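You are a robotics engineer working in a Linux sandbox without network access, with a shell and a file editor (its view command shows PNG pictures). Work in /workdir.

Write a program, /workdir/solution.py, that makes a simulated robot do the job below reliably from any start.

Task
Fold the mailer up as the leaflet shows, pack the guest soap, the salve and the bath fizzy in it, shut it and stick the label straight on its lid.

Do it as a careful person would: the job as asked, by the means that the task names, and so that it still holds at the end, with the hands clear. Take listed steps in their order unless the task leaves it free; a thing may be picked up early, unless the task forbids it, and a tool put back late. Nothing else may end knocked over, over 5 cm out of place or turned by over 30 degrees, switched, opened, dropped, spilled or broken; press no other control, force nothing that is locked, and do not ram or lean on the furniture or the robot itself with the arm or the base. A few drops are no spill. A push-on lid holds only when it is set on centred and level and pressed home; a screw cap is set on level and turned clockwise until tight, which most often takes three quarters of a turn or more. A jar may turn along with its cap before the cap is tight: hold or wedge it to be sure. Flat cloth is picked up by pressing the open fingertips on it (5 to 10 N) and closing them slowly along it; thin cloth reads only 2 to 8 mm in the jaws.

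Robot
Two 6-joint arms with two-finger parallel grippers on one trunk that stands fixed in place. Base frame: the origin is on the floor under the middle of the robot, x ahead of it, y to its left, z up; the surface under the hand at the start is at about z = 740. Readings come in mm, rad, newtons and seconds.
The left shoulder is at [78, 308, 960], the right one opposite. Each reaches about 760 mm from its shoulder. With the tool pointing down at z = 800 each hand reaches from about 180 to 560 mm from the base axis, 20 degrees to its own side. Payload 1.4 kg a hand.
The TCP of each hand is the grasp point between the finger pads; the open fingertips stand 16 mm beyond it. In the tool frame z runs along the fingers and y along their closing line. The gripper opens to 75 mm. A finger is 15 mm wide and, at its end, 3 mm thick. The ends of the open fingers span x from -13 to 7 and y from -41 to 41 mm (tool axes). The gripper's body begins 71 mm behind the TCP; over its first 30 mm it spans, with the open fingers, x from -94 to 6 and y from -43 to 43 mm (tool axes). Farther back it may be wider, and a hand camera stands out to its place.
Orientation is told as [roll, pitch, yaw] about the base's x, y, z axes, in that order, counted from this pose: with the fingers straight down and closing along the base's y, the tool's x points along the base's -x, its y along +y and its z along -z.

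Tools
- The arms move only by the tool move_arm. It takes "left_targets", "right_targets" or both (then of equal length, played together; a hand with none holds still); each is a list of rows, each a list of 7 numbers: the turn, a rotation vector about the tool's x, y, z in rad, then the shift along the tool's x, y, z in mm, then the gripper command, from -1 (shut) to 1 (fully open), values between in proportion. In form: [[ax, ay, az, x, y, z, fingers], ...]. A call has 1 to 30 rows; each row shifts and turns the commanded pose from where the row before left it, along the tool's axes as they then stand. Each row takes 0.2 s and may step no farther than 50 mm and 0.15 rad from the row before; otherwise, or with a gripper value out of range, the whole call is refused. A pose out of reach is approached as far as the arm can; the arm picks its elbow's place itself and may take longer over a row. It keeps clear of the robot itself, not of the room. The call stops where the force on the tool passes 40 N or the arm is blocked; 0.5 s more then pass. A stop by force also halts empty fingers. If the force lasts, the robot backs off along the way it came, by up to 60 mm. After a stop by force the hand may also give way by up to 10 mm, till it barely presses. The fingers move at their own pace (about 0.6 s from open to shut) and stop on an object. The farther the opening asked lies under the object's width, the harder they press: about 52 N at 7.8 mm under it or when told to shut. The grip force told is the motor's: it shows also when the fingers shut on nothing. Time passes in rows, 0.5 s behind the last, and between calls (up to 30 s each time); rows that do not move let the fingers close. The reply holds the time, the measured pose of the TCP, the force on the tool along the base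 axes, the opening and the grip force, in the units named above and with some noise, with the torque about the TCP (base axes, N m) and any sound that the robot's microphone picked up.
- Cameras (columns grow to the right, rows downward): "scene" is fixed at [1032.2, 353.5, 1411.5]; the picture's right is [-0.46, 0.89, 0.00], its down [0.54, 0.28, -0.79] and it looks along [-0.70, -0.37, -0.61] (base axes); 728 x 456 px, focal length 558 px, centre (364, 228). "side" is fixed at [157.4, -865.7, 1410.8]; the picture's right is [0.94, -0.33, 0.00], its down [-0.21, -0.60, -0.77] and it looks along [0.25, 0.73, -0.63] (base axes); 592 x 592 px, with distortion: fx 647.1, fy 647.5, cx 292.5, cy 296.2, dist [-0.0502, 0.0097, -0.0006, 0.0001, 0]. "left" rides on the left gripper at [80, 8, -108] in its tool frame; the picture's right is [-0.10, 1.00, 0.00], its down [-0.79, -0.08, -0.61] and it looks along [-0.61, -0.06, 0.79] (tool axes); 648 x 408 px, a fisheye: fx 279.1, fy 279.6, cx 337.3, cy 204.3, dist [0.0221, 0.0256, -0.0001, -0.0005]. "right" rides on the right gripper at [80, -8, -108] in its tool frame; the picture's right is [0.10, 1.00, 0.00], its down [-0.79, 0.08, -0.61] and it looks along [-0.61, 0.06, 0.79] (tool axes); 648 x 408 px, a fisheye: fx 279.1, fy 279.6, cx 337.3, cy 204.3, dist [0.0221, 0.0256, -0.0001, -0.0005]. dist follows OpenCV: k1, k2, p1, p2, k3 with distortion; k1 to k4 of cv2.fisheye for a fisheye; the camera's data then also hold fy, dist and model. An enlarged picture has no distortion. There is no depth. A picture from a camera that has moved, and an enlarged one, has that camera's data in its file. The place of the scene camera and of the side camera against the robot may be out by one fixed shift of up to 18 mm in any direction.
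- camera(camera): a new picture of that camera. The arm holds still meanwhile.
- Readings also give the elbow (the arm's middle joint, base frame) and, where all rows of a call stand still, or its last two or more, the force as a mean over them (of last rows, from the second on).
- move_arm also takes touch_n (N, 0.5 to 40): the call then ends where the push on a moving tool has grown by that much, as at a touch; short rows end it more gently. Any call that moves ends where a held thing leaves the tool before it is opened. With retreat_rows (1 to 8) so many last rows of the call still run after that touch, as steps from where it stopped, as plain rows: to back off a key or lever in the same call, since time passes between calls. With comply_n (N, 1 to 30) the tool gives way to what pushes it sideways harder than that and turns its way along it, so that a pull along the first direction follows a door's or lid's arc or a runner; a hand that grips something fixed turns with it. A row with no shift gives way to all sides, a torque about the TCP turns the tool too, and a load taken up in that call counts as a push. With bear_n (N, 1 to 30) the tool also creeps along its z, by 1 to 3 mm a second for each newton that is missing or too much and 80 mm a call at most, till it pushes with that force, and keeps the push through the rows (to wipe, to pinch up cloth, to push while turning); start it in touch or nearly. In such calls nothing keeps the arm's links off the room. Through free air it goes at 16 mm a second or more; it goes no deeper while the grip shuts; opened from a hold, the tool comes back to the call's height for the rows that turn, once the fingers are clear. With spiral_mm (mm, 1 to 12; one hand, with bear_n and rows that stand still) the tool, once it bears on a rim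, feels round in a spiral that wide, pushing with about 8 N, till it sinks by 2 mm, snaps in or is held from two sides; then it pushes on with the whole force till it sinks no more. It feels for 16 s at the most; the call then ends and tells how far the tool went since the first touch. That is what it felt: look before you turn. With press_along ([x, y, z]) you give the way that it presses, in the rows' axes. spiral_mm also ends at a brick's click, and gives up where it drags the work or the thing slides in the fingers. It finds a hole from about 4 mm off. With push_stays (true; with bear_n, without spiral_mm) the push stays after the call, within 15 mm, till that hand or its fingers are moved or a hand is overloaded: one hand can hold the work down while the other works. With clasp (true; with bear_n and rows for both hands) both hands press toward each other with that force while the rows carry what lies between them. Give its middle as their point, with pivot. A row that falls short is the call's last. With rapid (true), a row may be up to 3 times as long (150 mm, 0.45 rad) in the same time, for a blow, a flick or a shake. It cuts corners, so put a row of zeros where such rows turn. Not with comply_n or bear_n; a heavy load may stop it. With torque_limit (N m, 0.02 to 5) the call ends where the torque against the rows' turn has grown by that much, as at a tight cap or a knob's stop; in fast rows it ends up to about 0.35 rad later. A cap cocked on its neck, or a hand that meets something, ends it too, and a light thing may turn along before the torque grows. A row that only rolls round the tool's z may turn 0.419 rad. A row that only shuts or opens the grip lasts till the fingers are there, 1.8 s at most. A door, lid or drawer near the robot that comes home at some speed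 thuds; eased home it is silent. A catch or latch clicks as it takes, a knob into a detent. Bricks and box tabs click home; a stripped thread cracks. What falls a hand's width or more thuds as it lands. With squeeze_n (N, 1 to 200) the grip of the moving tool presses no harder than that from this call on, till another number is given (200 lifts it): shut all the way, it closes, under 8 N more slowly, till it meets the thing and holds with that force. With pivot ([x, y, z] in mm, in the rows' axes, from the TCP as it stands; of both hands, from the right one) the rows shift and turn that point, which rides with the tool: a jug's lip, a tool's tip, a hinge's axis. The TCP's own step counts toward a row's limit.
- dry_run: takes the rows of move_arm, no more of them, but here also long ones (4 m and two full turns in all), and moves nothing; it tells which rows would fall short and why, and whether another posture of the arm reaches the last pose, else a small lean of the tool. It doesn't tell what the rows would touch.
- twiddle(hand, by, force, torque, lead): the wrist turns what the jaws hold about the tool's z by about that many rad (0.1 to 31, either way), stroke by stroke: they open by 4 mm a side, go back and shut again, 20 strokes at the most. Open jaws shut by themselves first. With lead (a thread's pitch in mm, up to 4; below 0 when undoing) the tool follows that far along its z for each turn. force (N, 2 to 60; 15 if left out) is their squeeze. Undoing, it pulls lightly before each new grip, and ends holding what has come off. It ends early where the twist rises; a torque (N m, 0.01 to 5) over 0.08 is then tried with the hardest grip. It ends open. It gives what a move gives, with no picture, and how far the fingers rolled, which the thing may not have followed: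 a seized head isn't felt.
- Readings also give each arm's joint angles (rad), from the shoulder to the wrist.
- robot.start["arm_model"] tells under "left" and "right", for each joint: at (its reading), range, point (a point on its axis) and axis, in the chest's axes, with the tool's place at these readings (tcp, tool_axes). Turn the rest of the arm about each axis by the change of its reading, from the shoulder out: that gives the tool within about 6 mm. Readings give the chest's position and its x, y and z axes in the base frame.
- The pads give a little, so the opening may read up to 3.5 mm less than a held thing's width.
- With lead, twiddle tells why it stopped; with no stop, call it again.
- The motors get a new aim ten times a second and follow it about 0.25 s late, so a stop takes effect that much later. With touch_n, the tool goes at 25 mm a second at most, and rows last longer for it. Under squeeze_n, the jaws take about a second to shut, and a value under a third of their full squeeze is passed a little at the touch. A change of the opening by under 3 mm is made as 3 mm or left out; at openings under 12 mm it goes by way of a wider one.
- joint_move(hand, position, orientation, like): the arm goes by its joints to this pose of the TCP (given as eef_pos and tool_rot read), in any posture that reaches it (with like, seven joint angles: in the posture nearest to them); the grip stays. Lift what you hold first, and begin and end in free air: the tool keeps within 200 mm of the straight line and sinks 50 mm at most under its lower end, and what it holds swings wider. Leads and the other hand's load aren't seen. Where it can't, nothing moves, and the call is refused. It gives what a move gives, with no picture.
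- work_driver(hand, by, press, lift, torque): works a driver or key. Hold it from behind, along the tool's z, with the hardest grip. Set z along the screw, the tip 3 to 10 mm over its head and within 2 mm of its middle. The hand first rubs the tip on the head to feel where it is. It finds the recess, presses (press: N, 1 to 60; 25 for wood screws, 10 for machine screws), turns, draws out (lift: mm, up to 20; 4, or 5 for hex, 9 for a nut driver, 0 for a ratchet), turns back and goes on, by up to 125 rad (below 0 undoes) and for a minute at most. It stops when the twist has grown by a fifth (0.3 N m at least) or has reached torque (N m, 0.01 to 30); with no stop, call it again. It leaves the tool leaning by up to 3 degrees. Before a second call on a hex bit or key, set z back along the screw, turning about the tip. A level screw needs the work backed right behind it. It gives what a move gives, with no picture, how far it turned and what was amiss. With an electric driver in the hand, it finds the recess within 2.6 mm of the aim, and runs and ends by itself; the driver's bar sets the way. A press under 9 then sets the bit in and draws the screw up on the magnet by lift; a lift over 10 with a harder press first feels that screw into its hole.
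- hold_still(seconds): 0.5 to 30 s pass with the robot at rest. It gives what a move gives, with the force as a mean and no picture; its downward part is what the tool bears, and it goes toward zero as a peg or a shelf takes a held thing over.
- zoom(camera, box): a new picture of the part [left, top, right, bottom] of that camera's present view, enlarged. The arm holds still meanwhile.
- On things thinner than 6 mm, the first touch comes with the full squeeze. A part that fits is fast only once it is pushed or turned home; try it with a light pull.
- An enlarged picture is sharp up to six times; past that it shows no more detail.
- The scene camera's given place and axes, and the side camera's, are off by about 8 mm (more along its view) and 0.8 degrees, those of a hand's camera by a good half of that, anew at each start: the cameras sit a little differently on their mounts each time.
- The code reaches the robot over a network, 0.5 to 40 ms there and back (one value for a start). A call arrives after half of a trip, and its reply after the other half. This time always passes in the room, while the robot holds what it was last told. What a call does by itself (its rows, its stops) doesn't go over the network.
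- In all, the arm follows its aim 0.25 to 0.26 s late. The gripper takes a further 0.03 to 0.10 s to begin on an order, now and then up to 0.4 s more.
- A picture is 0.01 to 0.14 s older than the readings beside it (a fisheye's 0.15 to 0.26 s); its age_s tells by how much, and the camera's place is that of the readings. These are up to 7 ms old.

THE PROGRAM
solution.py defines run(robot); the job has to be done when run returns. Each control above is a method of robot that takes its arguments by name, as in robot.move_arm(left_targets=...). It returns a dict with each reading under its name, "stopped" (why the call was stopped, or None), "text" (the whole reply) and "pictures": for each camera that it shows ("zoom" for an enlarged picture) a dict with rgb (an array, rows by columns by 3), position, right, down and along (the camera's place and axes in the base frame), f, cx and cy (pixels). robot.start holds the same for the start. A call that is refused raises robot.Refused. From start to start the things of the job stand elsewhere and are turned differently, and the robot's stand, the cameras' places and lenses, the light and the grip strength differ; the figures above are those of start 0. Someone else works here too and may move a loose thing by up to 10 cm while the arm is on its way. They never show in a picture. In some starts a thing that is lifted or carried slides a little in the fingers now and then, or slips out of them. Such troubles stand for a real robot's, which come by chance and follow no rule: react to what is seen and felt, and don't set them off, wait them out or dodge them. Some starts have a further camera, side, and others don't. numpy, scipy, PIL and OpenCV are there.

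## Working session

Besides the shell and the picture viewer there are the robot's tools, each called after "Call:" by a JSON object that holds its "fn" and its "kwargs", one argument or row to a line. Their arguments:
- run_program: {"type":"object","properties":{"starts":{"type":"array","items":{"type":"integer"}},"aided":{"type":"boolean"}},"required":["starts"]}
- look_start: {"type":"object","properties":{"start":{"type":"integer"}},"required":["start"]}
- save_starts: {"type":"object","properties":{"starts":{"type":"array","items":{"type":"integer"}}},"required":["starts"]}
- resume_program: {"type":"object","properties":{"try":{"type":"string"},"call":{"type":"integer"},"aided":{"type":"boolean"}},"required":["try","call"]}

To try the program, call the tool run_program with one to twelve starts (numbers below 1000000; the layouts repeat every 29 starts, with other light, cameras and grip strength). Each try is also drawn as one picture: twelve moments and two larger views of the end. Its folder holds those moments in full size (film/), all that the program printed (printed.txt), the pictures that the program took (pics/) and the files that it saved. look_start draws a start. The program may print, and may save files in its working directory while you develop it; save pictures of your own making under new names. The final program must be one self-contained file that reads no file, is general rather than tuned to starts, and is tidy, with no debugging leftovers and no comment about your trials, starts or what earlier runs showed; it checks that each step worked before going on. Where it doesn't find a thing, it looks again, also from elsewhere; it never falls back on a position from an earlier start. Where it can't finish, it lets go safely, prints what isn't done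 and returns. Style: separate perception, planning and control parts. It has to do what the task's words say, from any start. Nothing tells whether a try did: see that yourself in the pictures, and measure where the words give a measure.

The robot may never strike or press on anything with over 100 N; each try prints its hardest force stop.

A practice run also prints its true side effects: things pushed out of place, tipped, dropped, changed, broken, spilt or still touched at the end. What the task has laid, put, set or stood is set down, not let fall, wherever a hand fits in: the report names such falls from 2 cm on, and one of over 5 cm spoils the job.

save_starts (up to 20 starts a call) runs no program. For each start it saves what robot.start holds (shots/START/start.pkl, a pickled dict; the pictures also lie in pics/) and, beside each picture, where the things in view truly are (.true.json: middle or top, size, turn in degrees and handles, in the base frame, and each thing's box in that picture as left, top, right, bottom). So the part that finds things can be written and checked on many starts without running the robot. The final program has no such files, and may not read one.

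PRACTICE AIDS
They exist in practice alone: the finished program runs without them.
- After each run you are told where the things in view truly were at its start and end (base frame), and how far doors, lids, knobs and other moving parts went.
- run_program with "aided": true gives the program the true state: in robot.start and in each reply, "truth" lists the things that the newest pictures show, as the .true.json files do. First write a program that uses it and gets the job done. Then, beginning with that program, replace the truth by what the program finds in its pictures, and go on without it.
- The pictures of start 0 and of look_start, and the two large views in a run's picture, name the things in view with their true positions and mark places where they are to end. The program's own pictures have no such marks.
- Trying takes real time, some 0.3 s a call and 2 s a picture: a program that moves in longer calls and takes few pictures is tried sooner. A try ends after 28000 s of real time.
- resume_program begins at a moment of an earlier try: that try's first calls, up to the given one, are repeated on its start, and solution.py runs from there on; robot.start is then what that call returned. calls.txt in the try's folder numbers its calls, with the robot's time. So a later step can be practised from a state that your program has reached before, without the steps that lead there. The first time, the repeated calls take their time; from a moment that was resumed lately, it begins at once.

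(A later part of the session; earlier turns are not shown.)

```bash
cd /workdir && cat > tmp/errs.py <<'E'
import re,glob,sys
n=0
for f in sorted(sum((glob.glob(f'runs/{r}_*/log.txt') for r in sys.argv[1:]),[])):
    out=[]
    for l in open(f):
        if ' observe ' not in l: continue
        n+=1; e=re.search(r'ERR (\S+)',l); e=[float(x) for x in e.group(1).split(',')] if e else [0]
        A=[(k,int(a),int(b)) for k,a,b in re.findall(r'(\w+)=(-?\d+)\((-?\d+)\)',l) if abs(int(a)-int(b))>5]
        if max(map(abs,e))>4 or A: out.append(l.split()[0]+' '+l.split()[2][:9]+' '+(','.join('%.0f'%x for x in e) if max(map(abs,e))>4 else '')+''.join(f' {k}{a}({b})' for k,a,b in A))
    if out: print(f[5:-8],'; '.join(out))
print(n)
E
python tmp/errs.py 085 087; cat tmp/o2.py; sed -n 1,75p src/32_things.py; grep -n -A28 'def teal_borders' src/30_view.py
```

```text
085_start1 #532 shut_lid  lid84(91)
085_start2 #236 fold_ears  front95(89); #309 roll_side 1,5,-0; #328 seat_side  lo99(90); #334 latch_sid -0,8,-0; #357 seat_side  ro73(90); #549 shut_lid 2,4,-0 lid81(91)
085_start4 #272 raise_sid  front80(89)
085_start8 #164 raise_wal -2,-7,2; #347 seat_side  ro98(90); #523 shut_lid  lid84(91); #580 stick_lab -0,6,-0 lid82(91)
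087_start11 #157 raise_wal 0,-4,-0; #219 fold_ears  front103(90); #247 raise_sid  front83(89); #260 roll_side  front76(89)
087_start13 #245 raise_sid  front102(89); #586 stick_lab  lid85(91)
087_start14 #383 seat_side  ro76(90)
087_start15 #266 raise_sid  front82(88); #358 seat_side  ro76(90); #546 shut_lid 10,-0,-0
087_start16 #304 raise_sid  front93(86); #317 roll_side  front92(83); #365 seat_side 0,-5,0 ro75(90); #371 latch_sid -1,-6,0; #392 set_down 2,-11,0; #410 set_down 2,-13,1; #431 set_down 3,-13,1
087_start9 #178 raise_wal -2,-6,0
451
from vw import *
def fmt(v,d=1): return ','.join(f'{x:.{d}f}' for x in v)
def show(f,V):
    ims=[]; edges,W=f.debug
    for v,(px,_),w in zip(f.views,f.project(f.x,edges),W):
        im=np.clip(v.rgb,0,255).astype(np.uint8).copy()
        for p,k in zip(px,w): cv2.circle(im,tuple(np.round(p*16).astype(int)),24,(255,0,0) if k<.5 else (255,255,0),-1,cv2.LINE_AA,4)
        ims.append(im)
    return ims
if __name__=='__main__':
    O=observations('/workdir/runs/'+sys.argv[1]); sel=[int(a) for a in sys.argv[2:] if a.isdigit()]; ims=[]
    for n in sel or O:
        V=decode(O[n]); B,A=true_state(V); v=V['scene']; _,hand,names=v.obs
        if 'noside' in sys.argv: V.pop('side',0)
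        t=time.time(); f=MailerFit(V,v.box,v.angles,names); f.cover(False); b0,a0=f.state(f.x); t1=time.time(); f.sharpen(); b,a=f.state(f.x); D=dict(zip(CREASES,f.doubt[3:]))
        print(n,v.tag[:12],(hand or '-')[0],'ERR',fmt(place_of(inverse(B)@b)),'h',fmt(f.hand_error(hand,v.tips[hand][0])@b[:3,:3],0) if hand else '','t',fmt((a['pitch'],a['roll'],A['pitch']),0),' '.join(f'{abbr(k)}={a[k]:.0f}({A.get(k,-1):.0f})' for k in names),f'{f.silhouette.share(f.body(f.x)):.2f}')
        if sel: ims+=show(f,V)
    if ims: montage(ims,len(V) if len(sel)>1 else 2,480 if len(sel)>1 else 650)
def rim(corners, z, step=12.0):
    """Points along a level polygon, so close that a fisheye doesn't bend the lines between them."""
    corners = np.asarray(corners, float)
    points = np.vstack([np.linspace(a, b, 1 + int(np.linalg.norm(b - a) / step), endpoint=False)
                        for a, b in zip(corners, np.roll(corners, -1, 0))])
    return np.c_[points, np.full(len(points), z)]


def rectangle(x, y):
    return [(x, y), (-x, y), (-x, -y), (x, -y)]


class Silhouette:
    """Tells how well a body, given as rims, covers what has its colours in some pictures."""

    def __init__(self, views, colours):
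        self.views = [(view, view.evidence(*colours)) for view in views]

    def covered(self, rims):
        points, ends = np.vstack(rims), np.cumsum([len(points) for points in rims])[:-1]
        for view, evidence in self.views:
            mask = np.zeros(evidence.shape, np.uint8)
            for pixels in np.split(np.round(16 * view.pixels(points)).astype(np.int32), ends):
                cv2.fillPoly(mask, [pixels], 1, shift=4)
            yield evidence[mask.view(bool)]

    def score(self, rims):
        return sum(values.sum() for values in self.covered(rims))

    def share(self, rims):
        """How much of what the body covers, but for what hides it, has its colours."""
        values = np.concatenate(list(self.covered(rims)))
        return (values > 0).sum() / max(np.count_nonzero(values), len(values) / 3, 100)


def climb(merit, start, steps, halvings=4):
    """The top of a function, found by steps along each axis that get ever shorter."""
    best, top = np.array(start, float), merit(np.array(start, float))
    for scale in 0.5 ** np.arange(halvings + 1):
        origin = None
        while origin is not best:
            origin = best
            for step in [*np.diag(steps), *-np.diag(steps), None]:
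                trial = 2 * best - origin if step is None else best + scale * step
                value = merit(trial)
                if value > top:
                    best, top = trial, value
    return best


def moved(frame, x, y, turn, rise=0.0, tilt=0.0):
    return frame @ pose((x, y, rise), rotation(np.radians([tilt, 0, turn])))


DISC = arc(0, 0, 24, 0, 345, 24)
LABEL = [rim(rectangle(30, 45), 0)]
# For each thing: its colours and those round it, its rims, and the steps by which it may be `moved`.
LOOKS = {"guest soap": (("pink white grey", "wood"), [rim(rectangle(35, 24), z) for z in range(0, 25, 3)], (8, 8, 8)),
         "salve": (("white grey", "wood"), [rim(DISC, 22)], (8, 8, 0)),
         "bath fizzy": (("green", "wood"), [rim(DISC, z) for z in range(1, 23, 3)], (8, 8, 0)),
         "label": (("white", "wood grey black"), LABEL, (8, 8, 8)),
         "held label": (("white grey", "wood teal"), LABEL, (6, 6, 6, 6, 6)),
         "stuck label": (("white grey", "wood teal"), LABEL, (8, 8, 8))}


def fit_thing(views, name, guess, turns=(0,)):
    """A good's or the label's frame, from its outline near a guess; None if it doesn't show there."""
    colours, rims, steps = LOOKS[name]
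    silhouette = Silhouette(views, colours)

    def body(change):
        return [apply(moved(guess, *change), points) for points in rims]

    def merit(change):
        return silhouette.score(body(change))
175:def teal_borders(view, width=9):
176-    """Subpixel points, with their normals, where teal card ends against so many pixels of wood or cut edge."""
177-    image = cv2.GaussianBlur(view.rgb, (0, 0), 0.6)
178-    teal = is_teal(image).astype(np.uint8)
179-    contours = [c[:, 0] for c in cv2.findContours(teal, cv2.RETR_LIST, cv2.CHAIN_APPROX_NONE)[0]
180-                if len(c) > 30]
181-    if not contours:
182-        return np.zeros((2, 0, 2))
183-    points = np.vstack(contours)
184-    slope = np.stack(np.gradient(cv2.GaussianBlur(teal.astype(np.float32), (0, 0), 1.5))[::-1], -1)
185-    normals = -unit(slope[points[:, 1], points[:, 0]])
186-    steps = np.arange(-4, width + 0.1, 0.5)
187-    colours = sample(image, points[:, None] + steps[:, None] * normals[:, None])
188-    beyond = colours[:, -4:].mean(1)
189-    cool = colours[..., 1:].sum(-1) - colours[..., 0] * (beyond[:, 1:].sum(-1) / (beyond[:, 0] + 1e-3))[:, None]
190-    cool /= np.maximum(cool[:, :3].mean(1, keepdims=True), 1.0)
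191-    rows, cross = np.arange(len(points)), np.argmax(cool < 0.5, 1)
192-    before, after = cool[rows, cross - 1], cool[rows, cross]
193-    shift = steps[cross - 1] + 0.5 * (before - 0.5) / np.maximum(before - after, 1e-6)
194-    return np.array([points + shift[:, None] * normals, normals])[:, is_wood(beyond) & (cross > 3) & (cross < 14)]
195-
196-
197-def locate_camera(view, blank):
198-    """The camera's pose in the frame of the flat blank, or None if the outline does not fit."""
199-    borders, _ = teal_borders(view)
200-    if len(borders) < 200:
201-        return None
202-    rays, guess = view.local_rays(borders), inverse(blank) @ view.pose
203-    reach = np.linalg.norm(guess[:3, 3])
```

```bash
cd /workdir && wc -l src/*.py && cat src/60_job.py
```

```text
   105 src/00_head.py
    74 src/10_mailer.py
   174 src/20_arm.py
   222 src/30_view.py
   110 src/32_things.py
   122 src/34_folded.py
    69 src/40_plan.py
   115 src/42_room.py
   360 src/45_folds.py
    54 src/46_goods.py
    65 src/47_pack.py
    69 src/48_places.py
   139 src/50_control.py
   158 src/55_worker.py
   444 src/60_job.py
  2280 total
# ======================================================================================
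# The job
# ======================================================================================

class Job(Worker):
    """The steps of the job."""

    def __init__(self, robot):
        super().__init__(robot)
        self.goods = {}
        self.label = self.leaflet = None

    def survey(self):
        """Find the flat blank, and calibrate the arms and the cameras on it."""
        rig = self.rig
        self.rest()
        for _ in attempts("the flat mailer can't be measured"):
            before = {camera: self.look(camera) for camera in rig.lenses}
            self.box, shots = find_blank(before.values()), []
            for hand in HANDS:
                for goal in survey_poses(hand, self.box):
                    self.travel({hand: goal})
                    shots.append((hand, self.look(hand), rig.read(hand)))
                self.rest(hand)
            sightings = [(hand, read, locate_camera(view, self.box)) for hand, view, read in shots]
            sightings = [sighting for sighting in sightings if sighting[2] is not None]
            if len(sightings) > 0.7 * len(shots) and same_blank(before["scene"], self.look("scene")):
                break
        rays = {hand: fingertip_ray([view for name, view, _ in shots if name == hand], rig.models[hand].mount)
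                for hand in HANDS}
        self.box, _ = calibrate(rig.models, sightings, rays, self.box)
        for camera in rig.fixed:
            view = rig.look(camera, apply(self.box, 1.2 * mailer_points({})))
            seen = locate_camera(view, self.box)
            if seen is not None:
                rig.fixed[camera] = self.box @ seen @ inverse(view.pose)
        for hand, view, read in shots:
            view.pose = rig.models[hand].camera_on(rig.models[hand].true_pose(read))
        self.leaflet = find_leaflet([view for _, view, _ in shots], self.box)
        self.room.table_edge = apply(self.box, mailer_points({}))[:, 0].min() - 10
        for hand, model in rig.models.items():
            self.room.misread[hand] = model.misread(grip((300, -100 * SIDE[hand], TABLE_Z + 40), 180, (-25, 0)))

    def search(self, hand, find, names):
        """The frames of these things, as a hand's camera sees them from above."""
        spots = [(x, -SIDE[hand] * y, TABLE_Z) for y in (300, 150) for x in (450, 300, 600)]
        found = find([self.look(camera) for camera in (hand, *self.rig.fixed)])
        for spot in spots:
            for point in [np.mean([frame[:3, 3] for frame in found.values()], 0)] * bool(found) + [np.array(spot)]:
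                self.travel({hand: viewing_pose(self.room, hand, point, self.obstacles(hand))})
                found = find([self.look(hand)])
                if all(name in found for name in names):
                    return found
        raise Failure("can't find the " + " and the ".join(name for name in names if name not in found))

    def explore(self):
        self.goods = self.search("left", find_goods, GOODS)
        self.label = self.search("right", find_label, ["label"])["label"]
        self.room.furnish(self.label, self.goods, self.leaflet)

    def place_blank(self):
        """Drag the flat blank to where the arms can work on it."""
        goal = plan_place(self.room, self.box, "flat", "walls")
        wanted = min(22, room_for(self.room, "flat", goal).min())
        self.observe()
        for attempt in range(9):
            turn = abs(place_of(inverse(goal) @ self.box)[2])
            if room_for(self.room, "flat", self.box).min() > wanted - 1.5 * attempt and turn < 5 + attempt:
                break
            self.drag(plan_drag(self.room, self.box, step_towards(self.room, self.box, goal)))
            self.observe()
        require(room_for(self.room, "flat", self.box).min() > 0, "the flat mailer can't be brought within reach")
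        self.rest()

    def take_flap(self, hold):
        """The flat flap is bent up by friction, till a finger fits under it."""
        lift, lower = lift_flap()
        scoop = scoop_flap() + [holding_flap(*hold, 14), holding_flap(*hold)]
        for _ in attempts("the lid's flap doesn't come up", 5):
            with self.pinned("left", [(x, 172) for x in (30, 50, 70)], lift + scoop, against=(-1, 0)):
                self.do("right", brace_flap())
                self.go("right", lift, 30)
                self.rig.wait(3)
                self.go("right", lower + scoop)
            if self.holds("right", 4, 3):
                break
            self.let_go("right", FORK, 50, 0)

    def raise_walls(self):
        """The back wall is bent up by the lid's flap; leant back, it lifts the front wall into the other hand."""
        goal = self.better_place("walls", "ears")
        flat, bent, slack, leant = plan_heave(self.room, "right", self.box, self.box if goal is None else goal)
        heave = swing_lid(flat, bent)
        self.take_flap(flat)
        with self.pinned("left", [(10, -20)], heave, {"back": bent[0]}):
            self.go("right", heave)
            self.rig.wait(SETTING_TIME)
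            self.go("right", swing_lid(bent, slack, effort=0), 80)
        self.angles |= {"back": slack[0], "right flap": slack[1]}
        self.rest("left")
        self.carry("right", goal, 0)
        catch = catch_front_wall()
        self.approach("left", catch[0])
        self.go("right", [holding_flap(*leant).but((0, 0, 10))])
        self.angles |= {"pitch": 13, "roll": -2, "back": leant[0] + 13, "right flap": leant[1]}
        self.observe("left", "pitch", "roll", "back")
        self.angles |= {"pitch": 0, "roll": 0, "back": slack[0]}
        self.go("left", catch[:3])
        self.go_both({"left": catch[3:] + [anchor_front_wall(62)], "right": [holding_flap(*slack).but((0, 6, 0))]})
        require(self.holds("left", 5, 4), "the front wall was missed")

    def set_walls(self):
        """Each hand in turn bends its wall past square, while the other one holds the mailer down."""
        start, bent, slack = plan_second_heave(self.room, "right", self.box)
        self.go("right", [self.last["right"].but(opening=14), holding_flap(*start, 14)] + 2 * [holding_flap(*start)])
        self.go("right", swing_lid(start, bent))
        self.rig.wait(SETTING_TIME)
        self.go("right", swing_lid(bent, slack, effort=0) + leave_flap(slack), 80)
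        self.go("left", [anchor_front_wall(104)])
        self.rig.wait(SETTING_TIME)
        self.go("left", [anchor_front_wall(62)])
        self.leave_front_wall()
        self.angles |= {"back": 58, "front": 56, "right flap": 6}
        self.observe("left", "front", "back")
        require(min(self.angles["front"], self.angles["back"]) > 42, "the front and back walls don't stay up")

    def take_front_wall(self):
        wall = self.angles["front"]
        around = holding_front(max(wall, 68), opening=36)
        around = around.but(holding_front(wall).pose[:3, 3] - around.pose[:3, 3])
        self.do("left", [around.but((0, -4, 0), back=45), around.but((0, -4, 0)), around.but(opening=0.0)])
        require(self.holds("left"), "the front wall was missed")
        self.go("left", [holding_front(100).but((0, 0, 5))])
        self.carry("left", self.better_place("ears", "right side", "left side"), 0)
        self.go("left", [holding_front(90).but(force=2 * DOWN)])
        self.angles["front"] = 88

    def leave_front_wall(self):
        held = self.last["left"].but(force=np.zeros(3))
        self.go("left", [held] + [held.but((0, -4, 0), back, opening=44) for back in (0, 40)], 80)

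    def fold_ears(self, hand, degrees):
        for wall in ("front", "back"):
            self.line_up(hand, fold_ear(wall, self.angles[wall], degrees)[0][0], wall)
            push, leave = fold_ear(wall, self.angles[wall], degrees)
            self.go(hand, push)
            self.rig.wait(SETTING_TIME)
            self.go(hand, leave, 80)
            self.angles[f"{hand} {wall} ear"] = sprung_back(degrees)

    def fold_right_ears(self):
        self.take_front_wall()
        self.fold_ears("right", OVERFOLD)
        self.line_up("right", stand_back_wall(52)[0], "back")
        stroke = stand_back_wall(self.angles["back"])
        self.go("right", stroke[:2])
        self.go("right", stroke[2:], 30)
        self.leave_front_wall()
        self.angles["back"] = 87

    def fold_left_ears(self):
        self.fold_ears("left", 132)
        self.do("left", take_ears())
        require(self.holds("left"), "the left ears were missed")
        self.withdraw("right", (0, 0, 5), (30, 0, 50))
        self.angles |= {"left front ear": 90, "left back ear": 90}

    def raise_side(self, hand):
        """The holding hand tips the box, so that this hand can take the wing's end and bend the wing up."""
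        holder, scoop = OTHER[hand], scoop_wing()
        self.line_up(hand, scoop[0], "front", "back")
        require(min(self.angles["front"], self.angles["back"]) > 78, "the front and back walls aren't upright")
        level = self.here(holder)
        self.go(holder, placed(turn_about((98, 0, 0), (0, 1, 0), 9), [level]))
        self.go(hand, scoop[1:3])
        self.go_both({hand: scoop[3:], holder: [level]})
        require(self.holds(hand), f"the {hand} wing was missed")
        self.go(hand, raise_wing())
        self.rig.wait(SETTING_TIME)
        self.go(hand, leave_wing(), 80)
        self.angles |= {f"{hand} outer": 53, f"{hand} top": 6, f"{hand} inner": 8}

    def roll_side(self, hand, stroke):
        self.line_up(hand, stroke[0], "front", "back")
        require(min(self.angles["front"], self.angles["back"]) > 78, "the front and back walls aren't upright")
        self.go(hand, stroke)
        for step in squeeze_wing():
            self.go(hand, [step], 20)
        self.go(hand, [step.but(opening=3)])
        require(self.holds(hand, DOUBLE_WALL, 3), f"the {hand} inner wall doesn't roll in")
        self.angles |= {f"{hand} {part}": 90 for part in ("outer", "top", "inner", "front ear", "back ear")}

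    def seat_side(self, hand):
        """The fingers slide down the double wall and let it go; returns whether its tabs then keep it up."""
        for newtons in (0, 8, 16, 24):
            self.go(hand, [holding_side(newtons)], 20, squeeze_n=12)
        self.let_go(hand)
        self.approach(hand, pressing_side(0)[0])
        folded = dict(self.angles)
        self.angles |= {f"{hand} outer": 51, f"{hand} top": 45, f"{hand} inner": 64}
        self.observe(None, f"{hand} outer")
        if self.angles[f"{hand} outer"] < 62:
            return False
        self.angles = folded
        return True

    def latch_side(self, hand):
        self.do(hand, pressing_side(0)[:2])
        self.go(hand, pressing_side(33)[2:], 20)
        self.rig.wait(3)
        self.withdraw(hand, (0, 0, 5), (0, 0, 40))

    def lock_side(self, hand):
        for _ in attempts(f"the {hand} wall's tabs don't stay in their slots"):
            if self.seat_side(hand):
                break
            self.roll_side(hand, roll_wing_again())
        self.latch_side(hand)

    def hold_side(self, hand):
        self.do(hand, take_side())
        require(self.holds(hand, DOUBLE_WALL, 3), f"the box's {hand} side was missed")

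    def fold_right_side(self):
        self.carry("left", self.better_place("right side", "left side"))
        self.raise_side("right")
        self.roll_side("right", roll_wing())
        self.let_go("left")

    def fold_left_side(self):
        self.carry("right", self.better_place("left side", "packing"))
        self.raise_side("left")
        self.roll_side("left", roll_wing())

    def lock_sides(self):
        self.lock_side("left")
        self.hold_side("left")
        self.lock_side("right")
        self.let_go("left", 30)
        for attempt in attempts("the side walls' tabs don't click home", 5):
            self.rest()
            if self.rig.clicks >= len(SLOTS):
                break
            self.latch_side(HANDS[attempt % 2])

    def move_box(self, *stages):
        goal = self.better_place(*stages)
        if goal is not None:
            self.hold_side("right")
            self.carry("right", goal)
            self.let_go("right", 30)
            self.rest("right")
            self.observe()

    def pick(self, name, pitches):
        """Take a good from where it lies; returns the pitch with which to set it down, or None."""
        rig, obstacles = self.rig, self.obstacles("left")
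        tip, pitch = plan_pick(self.room, "left", name, self.goods, pitches, obstacles)
        self.travel({"left": pose((0, 0, 55)) @ tip}, 70)
        seen = fit_thing([self.look("left")], name, self.goods[name])
        if seen is None or separation(seen, self.goods[name])[0] > 15:
            return None
        tip = seen @ inverse(self.goods[name]) @ tip
        rig.move({"left": [(pose((0, 0, up)) @ tip, 70) for up in (35, 0)]}, 60)
        rig.move({"left": [(tip, 0.0)]}, squeeze_n=10)
        rig.move({"left": [(pose((0, 0, up)) @ tip, 0.0) for up in (0, 0, 85)]}, 80)
        return pitch if self.holds("left", 47, 5) else None

    def set_down(self, x, pitch):
        low = setting_down(x, pitch)
        self.travel({"left": self.path("left", [low.but((0, 0, 80))])[0][0]}, speed=120)
        self.observe("left")
        self.go("left", [low.but((0, 0, up)) for up in (70, 0)])
        placed_well = self.holds("left", 47, 5)
        self.go("left", [low.but((0, 0, up), opening=58) for up in (0, 0, 0, 85)], 70)
        return placed_well

    def pack_good(self, name, x, pitches):
        for _ in attempts(f"the {name} isn't packed", 4):
            pitch = self.pick(name, reachable_pitches(self.room, "left", self.box, x, pitches))
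            if pitch is not None and self.set_down(x, pitch):
                break
            self.goods = self.search("left", find_goods, self.goods)
        del self.goods[name], self.room.blocks[name]

    def pack(self):
        self.move_box("packing", "lid")
        for name, (x, pitches) in zip(GOODS, BERTHS):
            self.pack_good(name, x, pitches)
        self.rest("left")

    def fold_flap(self, hand):
        """The other hand clamps the lid while this one folds a flap; it ends pinching the flap."""
        self.do(OTHER[hand], clamp_tuck())
        require(self.holds(OTHER[hand]), "the tuck was missed")
        for attempt in attempts(f"the {hand} flap doesn't stay folded"):
            push, leave = fold_ear("lid", 89, 158 + 4 * attempt)
            self.do(hand, push)
            self.rig.wait(SETTING_TIME)
            self.go(hand, leave, 80)
            self.angles[f"{hand} flap"] = 95
            self.observe(hand, f"{hand} flap")
            if self.angles[f"{hand} flap"] > 89 - attempt:
                break
        self.pinch_flap(hand, 91)

    def pinch_flap(self, hand, angle):
        self.do(hand, with_lid(self.angles.get("lid", 0), square_flap(angle)))
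        require(self.holds(hand), f"the {hand} flap was missed")
        self.angles[f"{hand} flap"] = angle

    def release_flap(self, hand):
        apart = self.last[hand].but(opening=20)
        self.go(hand, [apart, apart, apart.but(back=55)], 120)
        self.rest(hand)

    def fold_flaps(self):
        self.move_box("lid")
        self.fold_flap("right")
        self.go("left", [clamp_tuck()[index] for index in (1, 1, 0)], 100)
        self.rest("left")
        self.release_flap("right")
        self.fold_flap("left")

    def fold_tuck(self):
        self.go("right", [self.last["right"].but(opening=14, force=np.zeros(3)), holding_tuck(0, 0, 35, opening=14)]
                + 2 * [holding_tuck(0, 0, 35)])
        require(self.holds("right"), "the tuck was missed")
        self.go("right", [holding_tuck(0, tuck, 35) for tuck in np.linspace(0, 80, 5)])
        self.rig.wait(3)
        slack = holding_tuck(0, 44, 35)
        self.go("right", [slack, slack.but(opening=36), slack.but(back=55, opening=36)])
        self.angles["tuck"] = 44

    def start_lid(self):
        """Roll the tuck in and start the flaps into the box; returns by how much they have to be reset for that."""
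        roll, swing = with_lid(self.angles.get("lid", 0), roll_tuck()), lower_lid()[:3]
        self.do("right", roll)
        if self.held_up("right") > 8:
            self.go("right", roll[::-1])
            self.release_flap("left")
            return -3
        self.release_flap("left")
        self.go("right", swing)
        self.angles |= {"lid": 42, "tuck": 142}
        self.observe(None, "lid", "pitch")
        if self.angles.pop("pitch") < -3 or self.angles["lid"] < 30:
            self.go("right", swing[::-1])
            self.let_go("right", 70, 60, 0)
            return 3
        return 0

    def shut_lid(self):
        for _ in attempts("the flaps are in the lid's way"):
            reset = self.start_lid()
            if not reset:
                break
            self.angles |= {"lid": 0, "tuck": 75}
            self.observe(None, "lid", "tuck")
            self.pinch_flap("right", self.angles["right flap"] + reset)
            self.release_flap("right")
            self.pinch_flap("left", self.angles["left flap"] + reset)
        self.go("right", lower_lid()[3:])
        self.rig.wait(3)
        self.withdraw("right", (0, 0, 10), (0, 0, 110))
        self.angles |= {"lid": 90, "tuck": 90}
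        self.observe(None, "lid")
        require(self.angles["lid"] > 74, "the lid doesn't stay shut")
        self.rest("right")

    def face_label_hand(self):
        """Turn the shut box till the right hand can lay the label straight on it; returns the holds for that."""
        for _ in attempts("the lid is out of reach for the label", 5):
            space, *holds = plan_label(self.room, self.label, self.box)
            turned = {hand: plan_label(self.room, self.label, moved(self.box, 0, 10, 15 * SIDE[hand]))[0] for hand in HANDS}
            hand = max(turned, key=turned.get)
            if space > min(16, turned[hand] - 2):
                return holds
            self.do(hand, nudge())
            self.rest(hand)
            self.observe()

    def peel_label(self):
        """Take the label off its feeder by its free end; returns the hold with which to lay it."""
        for _ in attempts("the label doesn't come off its feeder", 4):
            self.label = self.search("right", find_label, ["label"])["label"]
            self.room.set_feeder(self.label)
            take, lay = self.face_label_hand()
            stroke = placed(inverse(self.box) @ self.label, take_label(take))
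            self.approach("right", stroke[0])
            seen = fit_thing([self.look("right")], "label", self.label)
            if seen is None or separation(seen, self.label)[0] > 12:
                continue
            self.go("right", placed(inverse(self.box) @ blend(self.label, seen, 0.5), take_label(take)))
            if self.holds("right", 0.6, 0.45):
                return lay

    def stick_label(self):
        hold = self.peel_label()
        stroke = placed(LABEL_SPOT, lay_label(hold))
        self.line_up("right", stroke[0])
        self.travel({"left": viewing_pose(self.room, "left", apply(self.box @ LABEL_SPOT, (0, 0, 40)), self.obstacles("left"))})
        hanging = self.rig.tip("right") @ hanging_label(hold)
        seen = fit_thing([view for camera, view in self.mailer_views().items() if camera != "right"], "held label", hanging)
        require(seen is not None, "the label isn't in the hand")
        stroke = placed(moved(LABEL_SPOT, *place_of(inverse(seen) @ hanging)), lay_label(hold))
        self.go("right", stroke[:2])
        self.go("right", stroke[2:], 30)
        self.approach("left", dab(30)[0].but((0, 0, 30)))
        self.go("left", dab(30)[:2])
        self.go("right", leave_label(stroke[-1]), 20)
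        self.withdraw("right", (0, 0, 40))
        self.rest("right")
        self.go("left", dab(30)[2:] + dab(13) + dab(-9) + dab(-31))
        self.withdraw("left", (0, 0, 40))
        self.rest("left")
        self.observe(None, "lid")
        seen = fit_thing(self.mailer_views().values(), "stuck label", self.box @ LABEL_SPOT)
        require(seen is not None and (np.abs(place_of(inverse(self.box @ LABEL_SPOT) @ seen)) < (20, 10, 6)).all(),
                "the label isn't straight on the lid")


STEPS = {
    "fold the mailer up": (Job.survey, Job.explore, Job.place_blank, Job.raise_walls, Job.set_walls,
                           Job.fold_right_ears, Job.fold_left_ears, Job.fold_right_side, Job.fold_left_side,
                           Job.lock_sides),
    "pack the goods": (Job.pack,),
    "shut the lid": (Job.fold_flaps, Job.fold_tuck, Job.shut_lid),
    "stick the label on": (Job.stick_label,),
}


def run(robot):
    job, undone = Job(robot), list(STEPS)
    try:
        for part, steps in STEPS.items():
            for step in steps:
                step(job)
            undone.remove(part)
        print("Done.")
    except (Failure, robot.Refused) as trouble:
        print(f"Stopped because {trouble}. Not done: {', '.join(undone)}.")
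        for hand in HANDS:
            job.let_go(hand)
```

```bash
cd /workdir && cat src/50_control.py src/55_worker.py
```

```text
# ======================================================================================
# Control
# ======================================================================================

def read_tip(reply, hand):
    """A hand's fingertip pose as its motors tell it."""
    roll, pitch, yaw = reply[f"{hand}_tool_rot"]
    axes = (rotation((0, 0, yaw)) @ rotation((0, pitch, 0)) @ rotation((roll, 0, 0))
            @ np.diag([-1.0, 1.0, -1.0]))
    return pose(reply[f"{hand}_eef_pos"], axes) @ pose(TIP_FROM_TCP)


class Rig:
    """Moves the hands to true poses and takes pictures whose cameras stand at true poses."""

    ROW_SECONDS, ROWS_PER_CALL = 0.2, 30

    def __init__(self, robot):
        self.robot = robot
        self.readings = {k: v for k, v in robot.start.items() if k != "pictures"}
        self.lenses = {name: View(picture) for name, picture in robot.start["pictures"].items()}
        self.fixed = {name: np.eye(4) for name in self.lenses if name not in HANDS}
        self.gains = {name: white_balance(view) for name, view in self.lenses.items()}
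        self.clicks = 0
        self.unsure = set()
        self.command = {hand: self.read(hand) for hand in HANDS}
        self.opening = {hand: FULL_GAP for hand in HANDS}
        self.models = {hand: ArmModel(hand, inverse(self.read(hand)) @ self.lenses[hand].pose)
                       for hand in HANDS}

    def read(self, hand):
        return read_tip(self.readings, hand)

    def tip(self, hand):
        return self.models[hand].true_pose(self.read(hand))

    def aim(self, hand):
        return self.models[hand].true_pose(self.command[hand])

    def gap(self, hand):
        return self.readings[f"{hand}_finger_gap"]

    def force(self, hand):
        return np.array(self.readings[f"{hand}_contact_force"])

    def note(self, reply):
        self.readings.update({k: v for k, v in reply.items() if k != "pictures"})
        self.clicks += sum(line.count("click") for line in reply["text"].splitlines() if line.startswith("heard"))
        return reply["stopped"]

    def camera_pose(self, camera):
        if camera in HANDS:
            return self.models[camera].camera_on(self.tip(camera))
        return self.fixed[camera] @ self.lenses[camera].pose

    def look(self, camera, points=None):
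        """A new picture; with points, an enlarged one that just holds them."""
        lens = self.lenses[camera]
        told = self.read(camera) @ self.models[camera].mount if camera in HANDS else lens.pose
        true = self.camera_pose(camera)
        if points is None:
            view = View(self.robot.camera(camera=camera)["pictures"][camera])
        else:
            pixels = lens.pixels(apply(lens.pose @ inverse(true), points))
            low = np.clip(pixels.min(0), 0, lens.size - 24)
            high = np.clip(pixels.max(0), low + 24, lens.size)
            box = [int(v) for v in (*low, *high)]
            view = View(self.robot.zoom(camera=camera, box=box)["pictures"]["zoom"])
        view.pose = true @ inverse(told) @ view.pose
        view.rgb = (view.rgb * self.gains[camera]).astype(np.float32)
        return view

    def wait(self, seconds=0.5):
        self.note(self.robot.hold_still(seconds=seconds))

    def aim_anew(self, hand):
        """Rows are relative, and a stop leaves it unknown to what; so the aim is then given outright."""
        axes = self.command[hand][:3, :3] @ np.diag([-1.0, 1.0, -1.0])
        angles = np.r_[np.arctan2(axes[2, 1], axes[2, 2]), -np.arcsin(axes[2, 0]), np.arctan2(axes[1, 0], axes[0, 0])]
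        with contextlib.suppress(self.robot.Refused):
            if not self.note(self.robot.joint_move(hand=hand, position=apply(self.command[hand], -TIP_FROM_TCP).tolist(),
                                                   orientation=angles.tolist(), like=self.readings[f"{hand}_joint angles"])):
                self.unsure.remove(hand)

    def move(self, paths, speed=150.0, **options):
        """Play a list of (true pose, opening) for one hand or both."""
        aims = subdivide({hand: [(self.aim(hand), self.opening[hand])] + path for hand, path in paths.items()},
                         speed * self.ROW_SECONDS, 0.13)
        aims = {hand: [(within_reach(hand, self.models[hand].read_pose(tip)), opening) for tip, opening in rows]
                for hand, rows in aims.items()}
        for _ in attempts("an arm can't get to its pose", 12):
            aims = subdivide({hand: [(self.command[hand], self.opening[hand])] + rows for hand, rows in aims.items()},
                             46, 0.145)
            done = self.play({hand: rows[:self.ROWS_PER_CALL] for hand, rows in aims.items()}, **options)
            aims = {hand: rows[done:] for hand, rows in aims.items()}
            if not any(aims.values()):
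                break

    def play(self, aims, **options):
        """One call of move_arm through these (read pose, opening) rows; returns how many it got through."""
        targets = {}
        for hand in sorted(self.unsure):
            self.aim_anew(hand)
        for hand, rows in aims.items():
            tcps = [tip @ pose(-TIP_FROM_TCP) for tip, _ in [(self.command[hand], None)] + rows]
            steps = [inverse(a) @ b for a, b in zip(tcps, tcps[1:])]
            targets[f"{hand}_targets"] = [
                [*rotation_vector(step[:3, :3]).tolist(), *step[:3, 3].tolist(),
                 float(np.clip(2 * opening / FULL_GAP - 1, -1, 1))]
                for step, (_, opening) in zip(steps, rows)]
        stopped = self.note(self.robot.move_arm(**targets, **options))
        cut_short = [int(row) for row in re.findall(r"\brow (\d+)", self.readings["text"])]
        done = max(cut_short, default=len(rows))
        for hand, rows in aims.items():
            self.command[hand], self.opening[hand] = rows[done - 1]
            short = f"{hand} hand out of reach" in self.readings["text"]
            if short and separation(self.command[hand], self.read(hand))[0] > 20:
                stopped = stopped or "out of reach"
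            if short or stopped:
                self.unsure.add(hand)
                self.command[hand] = self.read(hand)
        if stopped and "left the tool" not in stopped:
            raise Failure(f"an arm was held up ({stopped})")
        return done


def subdivide(paths, *longest):
    """Rows that lead along paths of (pose, opening) in step, none longer than these mm and rad."""
    rows = {hand: [] for hand in paths}
    for index in range(1, max(map(len, paths.values()))):
        legs = {hand: (path + index * path[-1:])[index - 1:index + 1] for hand, path in paths.items()}
        spans = np.array([separation(start[0], end[0]) for start, end in legs.values()])
        count = max(1, int(np.ceil((spans / longest).max())))
        for hand, ((start, was), (end, opening)) in legs.items():
            rows[hand] += [(blend(start, end, share), was + share * (opening - was))
                           for share in np.arange(1, count + 1) / count]
    return rows


def attempts(trouble, count=3):
    """The tries for a step; it has failed unless the loop over them is left early."""
    yield from range(count)
    raise Failure(trouble)


def require(condition, trouble):
    if not condition:
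        raise Failure(trouble)


class Worker:
    """Plays strokes on the mailer, and keeps track of where it lies and how far it is folded."""

    def __init__(self, robot):
        self.rig = Rig(robot)
        self.room = Room()
        self.box = on_table(0, 0, 0)
        self.angles = {}
        self.last = {}

    def look(self, camera):
        self.rig.wait()
        return self.rig.look(camera)

    def mailer_views(self):
        self.rig.wait()
        points = apply(self.box, 1.25 * mailer_points(self.angles))
        return {camera: self.rig.look(camera, None if camera in HANDS else points) for camera in self.rig.lenses}

    def observe(self, hand=None, *creases):
        """Measure where the mailer lies, where this hand is beside it, and how these creases stand."""
        for attempt in attempts("the mailer doesn't look as it should", 4):
            fit = MailerFit(self.mailer_views(), self.box, self.angles, creases)
            fit.cover(wide=attempt > 0)
            fit.sharpen()
            box, angles = fit.state(fit.x)
            nearby = separation(box, self.box)[0] < 35
            self.rebase(box)
            if nearby and fit.fits():
                break
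        self.angles |= {name: angles[name] for name in creases}
        if hand:
            self.rig.models[hand].correct(self.rig.read(hand), fit.hand_error(hand, self.rig.tip(hand)))

    def rebase(self, box):
        """The box is found to be here; what the hands were last told stays the same in the room."""
        change = inverse(box) @ self.box
        for hand, step in self.last.items():
            self.last[hand] = for_hand(hand, placed(change, for_hand(hand, [step])))[0]
        self.box = box

    def obstacles(self, hand):
        other = OTHER[hand]
        return np.vstack([self.room.in_the_way(other, self.rig.tip(other), self.rig.gap(other)),
                          mailer_balls(self.box, self.angles)])

    def travel(self, goals, opening=0.0, speed=230, **options):
        routes = {hand: self.room.route(hand, self.rig.aim(hand), goal, max(opening, self.rig.gap(hand)),
                                        self.obstacles(hand)) for hand, goal in goals.items()}
        self.rig.move({hand: [(tip, self.rig.opening[hand] if 2 * index + 1 < len(route) else opening)
                              for index, tip in enumerate(route)] for hand, route in routes.items()}, speed, **options)

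    def rest(self, *hands):
        self.travel({hand: rest_pose(hand) for hand in hands or HANDS})

    def path(self, hand, stroke):
        return [(pushing(hand, self.box @ step.pose, self.box[:3, :3] @ step.force), step.opening)
                for step in for_hand(hand, stroke)]

    def here(self, hand):
        """The waypoint at which a hand is aimed now."""
        step = Waypoint((0, 0, 0), 0, opening=self.rig.opening[hand])
        return for_hand(hand, [step.but(pose=inverse(self.box) @ self.rig.aim(hand))])[0]

    def go_both(self, strokes, speed=50, **options):
        self.last.update({hand: stroke[-1] for hand, stroke in strokes.items()})
        self.rig.move({hand: self.path(hand, stroke) for hand, stroke in strokes.items()}, speed, **options)

    def go(self, hand, stroke, speed=50, **options):
        self.go_both({hand: stroke}, speed, **options)

    def approach(self, hand, step):
        self.travel({hand: self.path(hand, [step])[0][0]}, step.opening, squeeze_n=200)

    def line_up(self, hand, step, *creases):
        """Travel to a waypoint and look at the mailer from there, till it is found where it was expected."""
        for _ in attempts("the mailer doesn't stay in its place"):
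            self.approach(hand, step)
            expected = self.box
            self.observe(hand, *creases)
            if np.dot(separation(expected, self.box), (1, 150)) < 20:
                break

    def do(self, hand, stroke, speed=50, **options):
        self.line_up(hand, stroke[0])
        self.go(hand, stroke, speed, **options)

    def held_up(self, hand):
        """By how much (mm) something keeps a hand above its last waypoint."""
        self.rig.wait()
        return self.rig.tip(hand)[2, 3] - TABLE_Z - self.last[hand].pose[2, 3]

    def withdraw(self, hand, *shifts):
        self.go(hand, [self.last[hand].but(shift, force=np.zeros(3)) for shift in shifts], 120)

    def let_go(self, hand, opening=45, back=0, up=75):
        apart = self.here(hand).but((0, 0, 4), opening=opening)
        self.go(hand, [apart] * 3 + [apart.but((0, 0, up), back)], 100)

    def holds(self, hand, thickness=CARD, tolerance=2.0):
        self.rig.wait()
        return abs(self.rig.gap(hand) - thickness) < tolerance

    @contextlib.contextmanager
    def pinned(self, hand, spots, stroke, *folds, against=(0, 0)):
        """This hand holds the mailer down, out of the way of the other's stroke and of these folds."""
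        other = OTHER[hand]
        obstacles = np.vstack([mailer_balls(self.box, self.angles | fold) for fold in ({}, *folds)]
                              + [self.room.in_the_way(other, self.box @ step.pose, step.opening)
                                 for step in for_hand(other, stroke)])
        pin = plan_pin(self.room, hand, self.box, spots, obstacles[obstacles[:, 2] > TABLE_Z + 5], against)
        self.approach(hand, pin[0])
        self.go(hand, pin, 80)
        yield
        self.withdraw(hand, (0, 0, 6), (0, 0, 70))

    def drag(self, strokes):
        """Both hands slide the mailer over the table, and make up for what their soft joints lag behind."""
        self.travel({hand: self.path(hand, stroke)[0][0] for hand, stroke in strokes.items()})
        self.go_both({hand: stroke[1:2] for hand, stroke in strokes.items()}, 100)
        self.go_both({hand: stroke[2:-2] for hand, stroke in strokes.items()}, 30)
        ends = {hand: self.box @ for_hand(hand, stroke)[-3].pose for hand, stroke in strokes.items()}
        for _ in range(2):
            self.rig.wait()
            self.rig.move({hand: [(pose((*(end - self.rig.tip(hand))[:2, 3], 0)) @ self.rig.aim(hand), 0.0)]
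                           for hand, end in ends.items()}, 30)
        self.go_both({hand: stroke[-2:] for hand, stroke in strokes.items()}, 120)

    def better_place(self, *stages):
        """Where the mailer has more room for the first of these stages; None if it does well where it is."""
        present = room_for(self.room, stages[0], self.box).min()
        if present < 20:
            goal = plan_place(self.room, self.box, *stages)
            if room_for(self.room, stages[0], goal).min() > present + 3:
                return goal
        return None

    def carry(self, hand, goal, lift=5):
        """The hand that holds the mailer takes it to this place, if one is given."""
        if goal is not None:
            held = self.last[hand]
            lifted = held.but((0, 0, lift), force=np.zeros(3))
            self.go(hand, [lifted])
            self.box = goal
            self.go(hand, [lifted, held])
```

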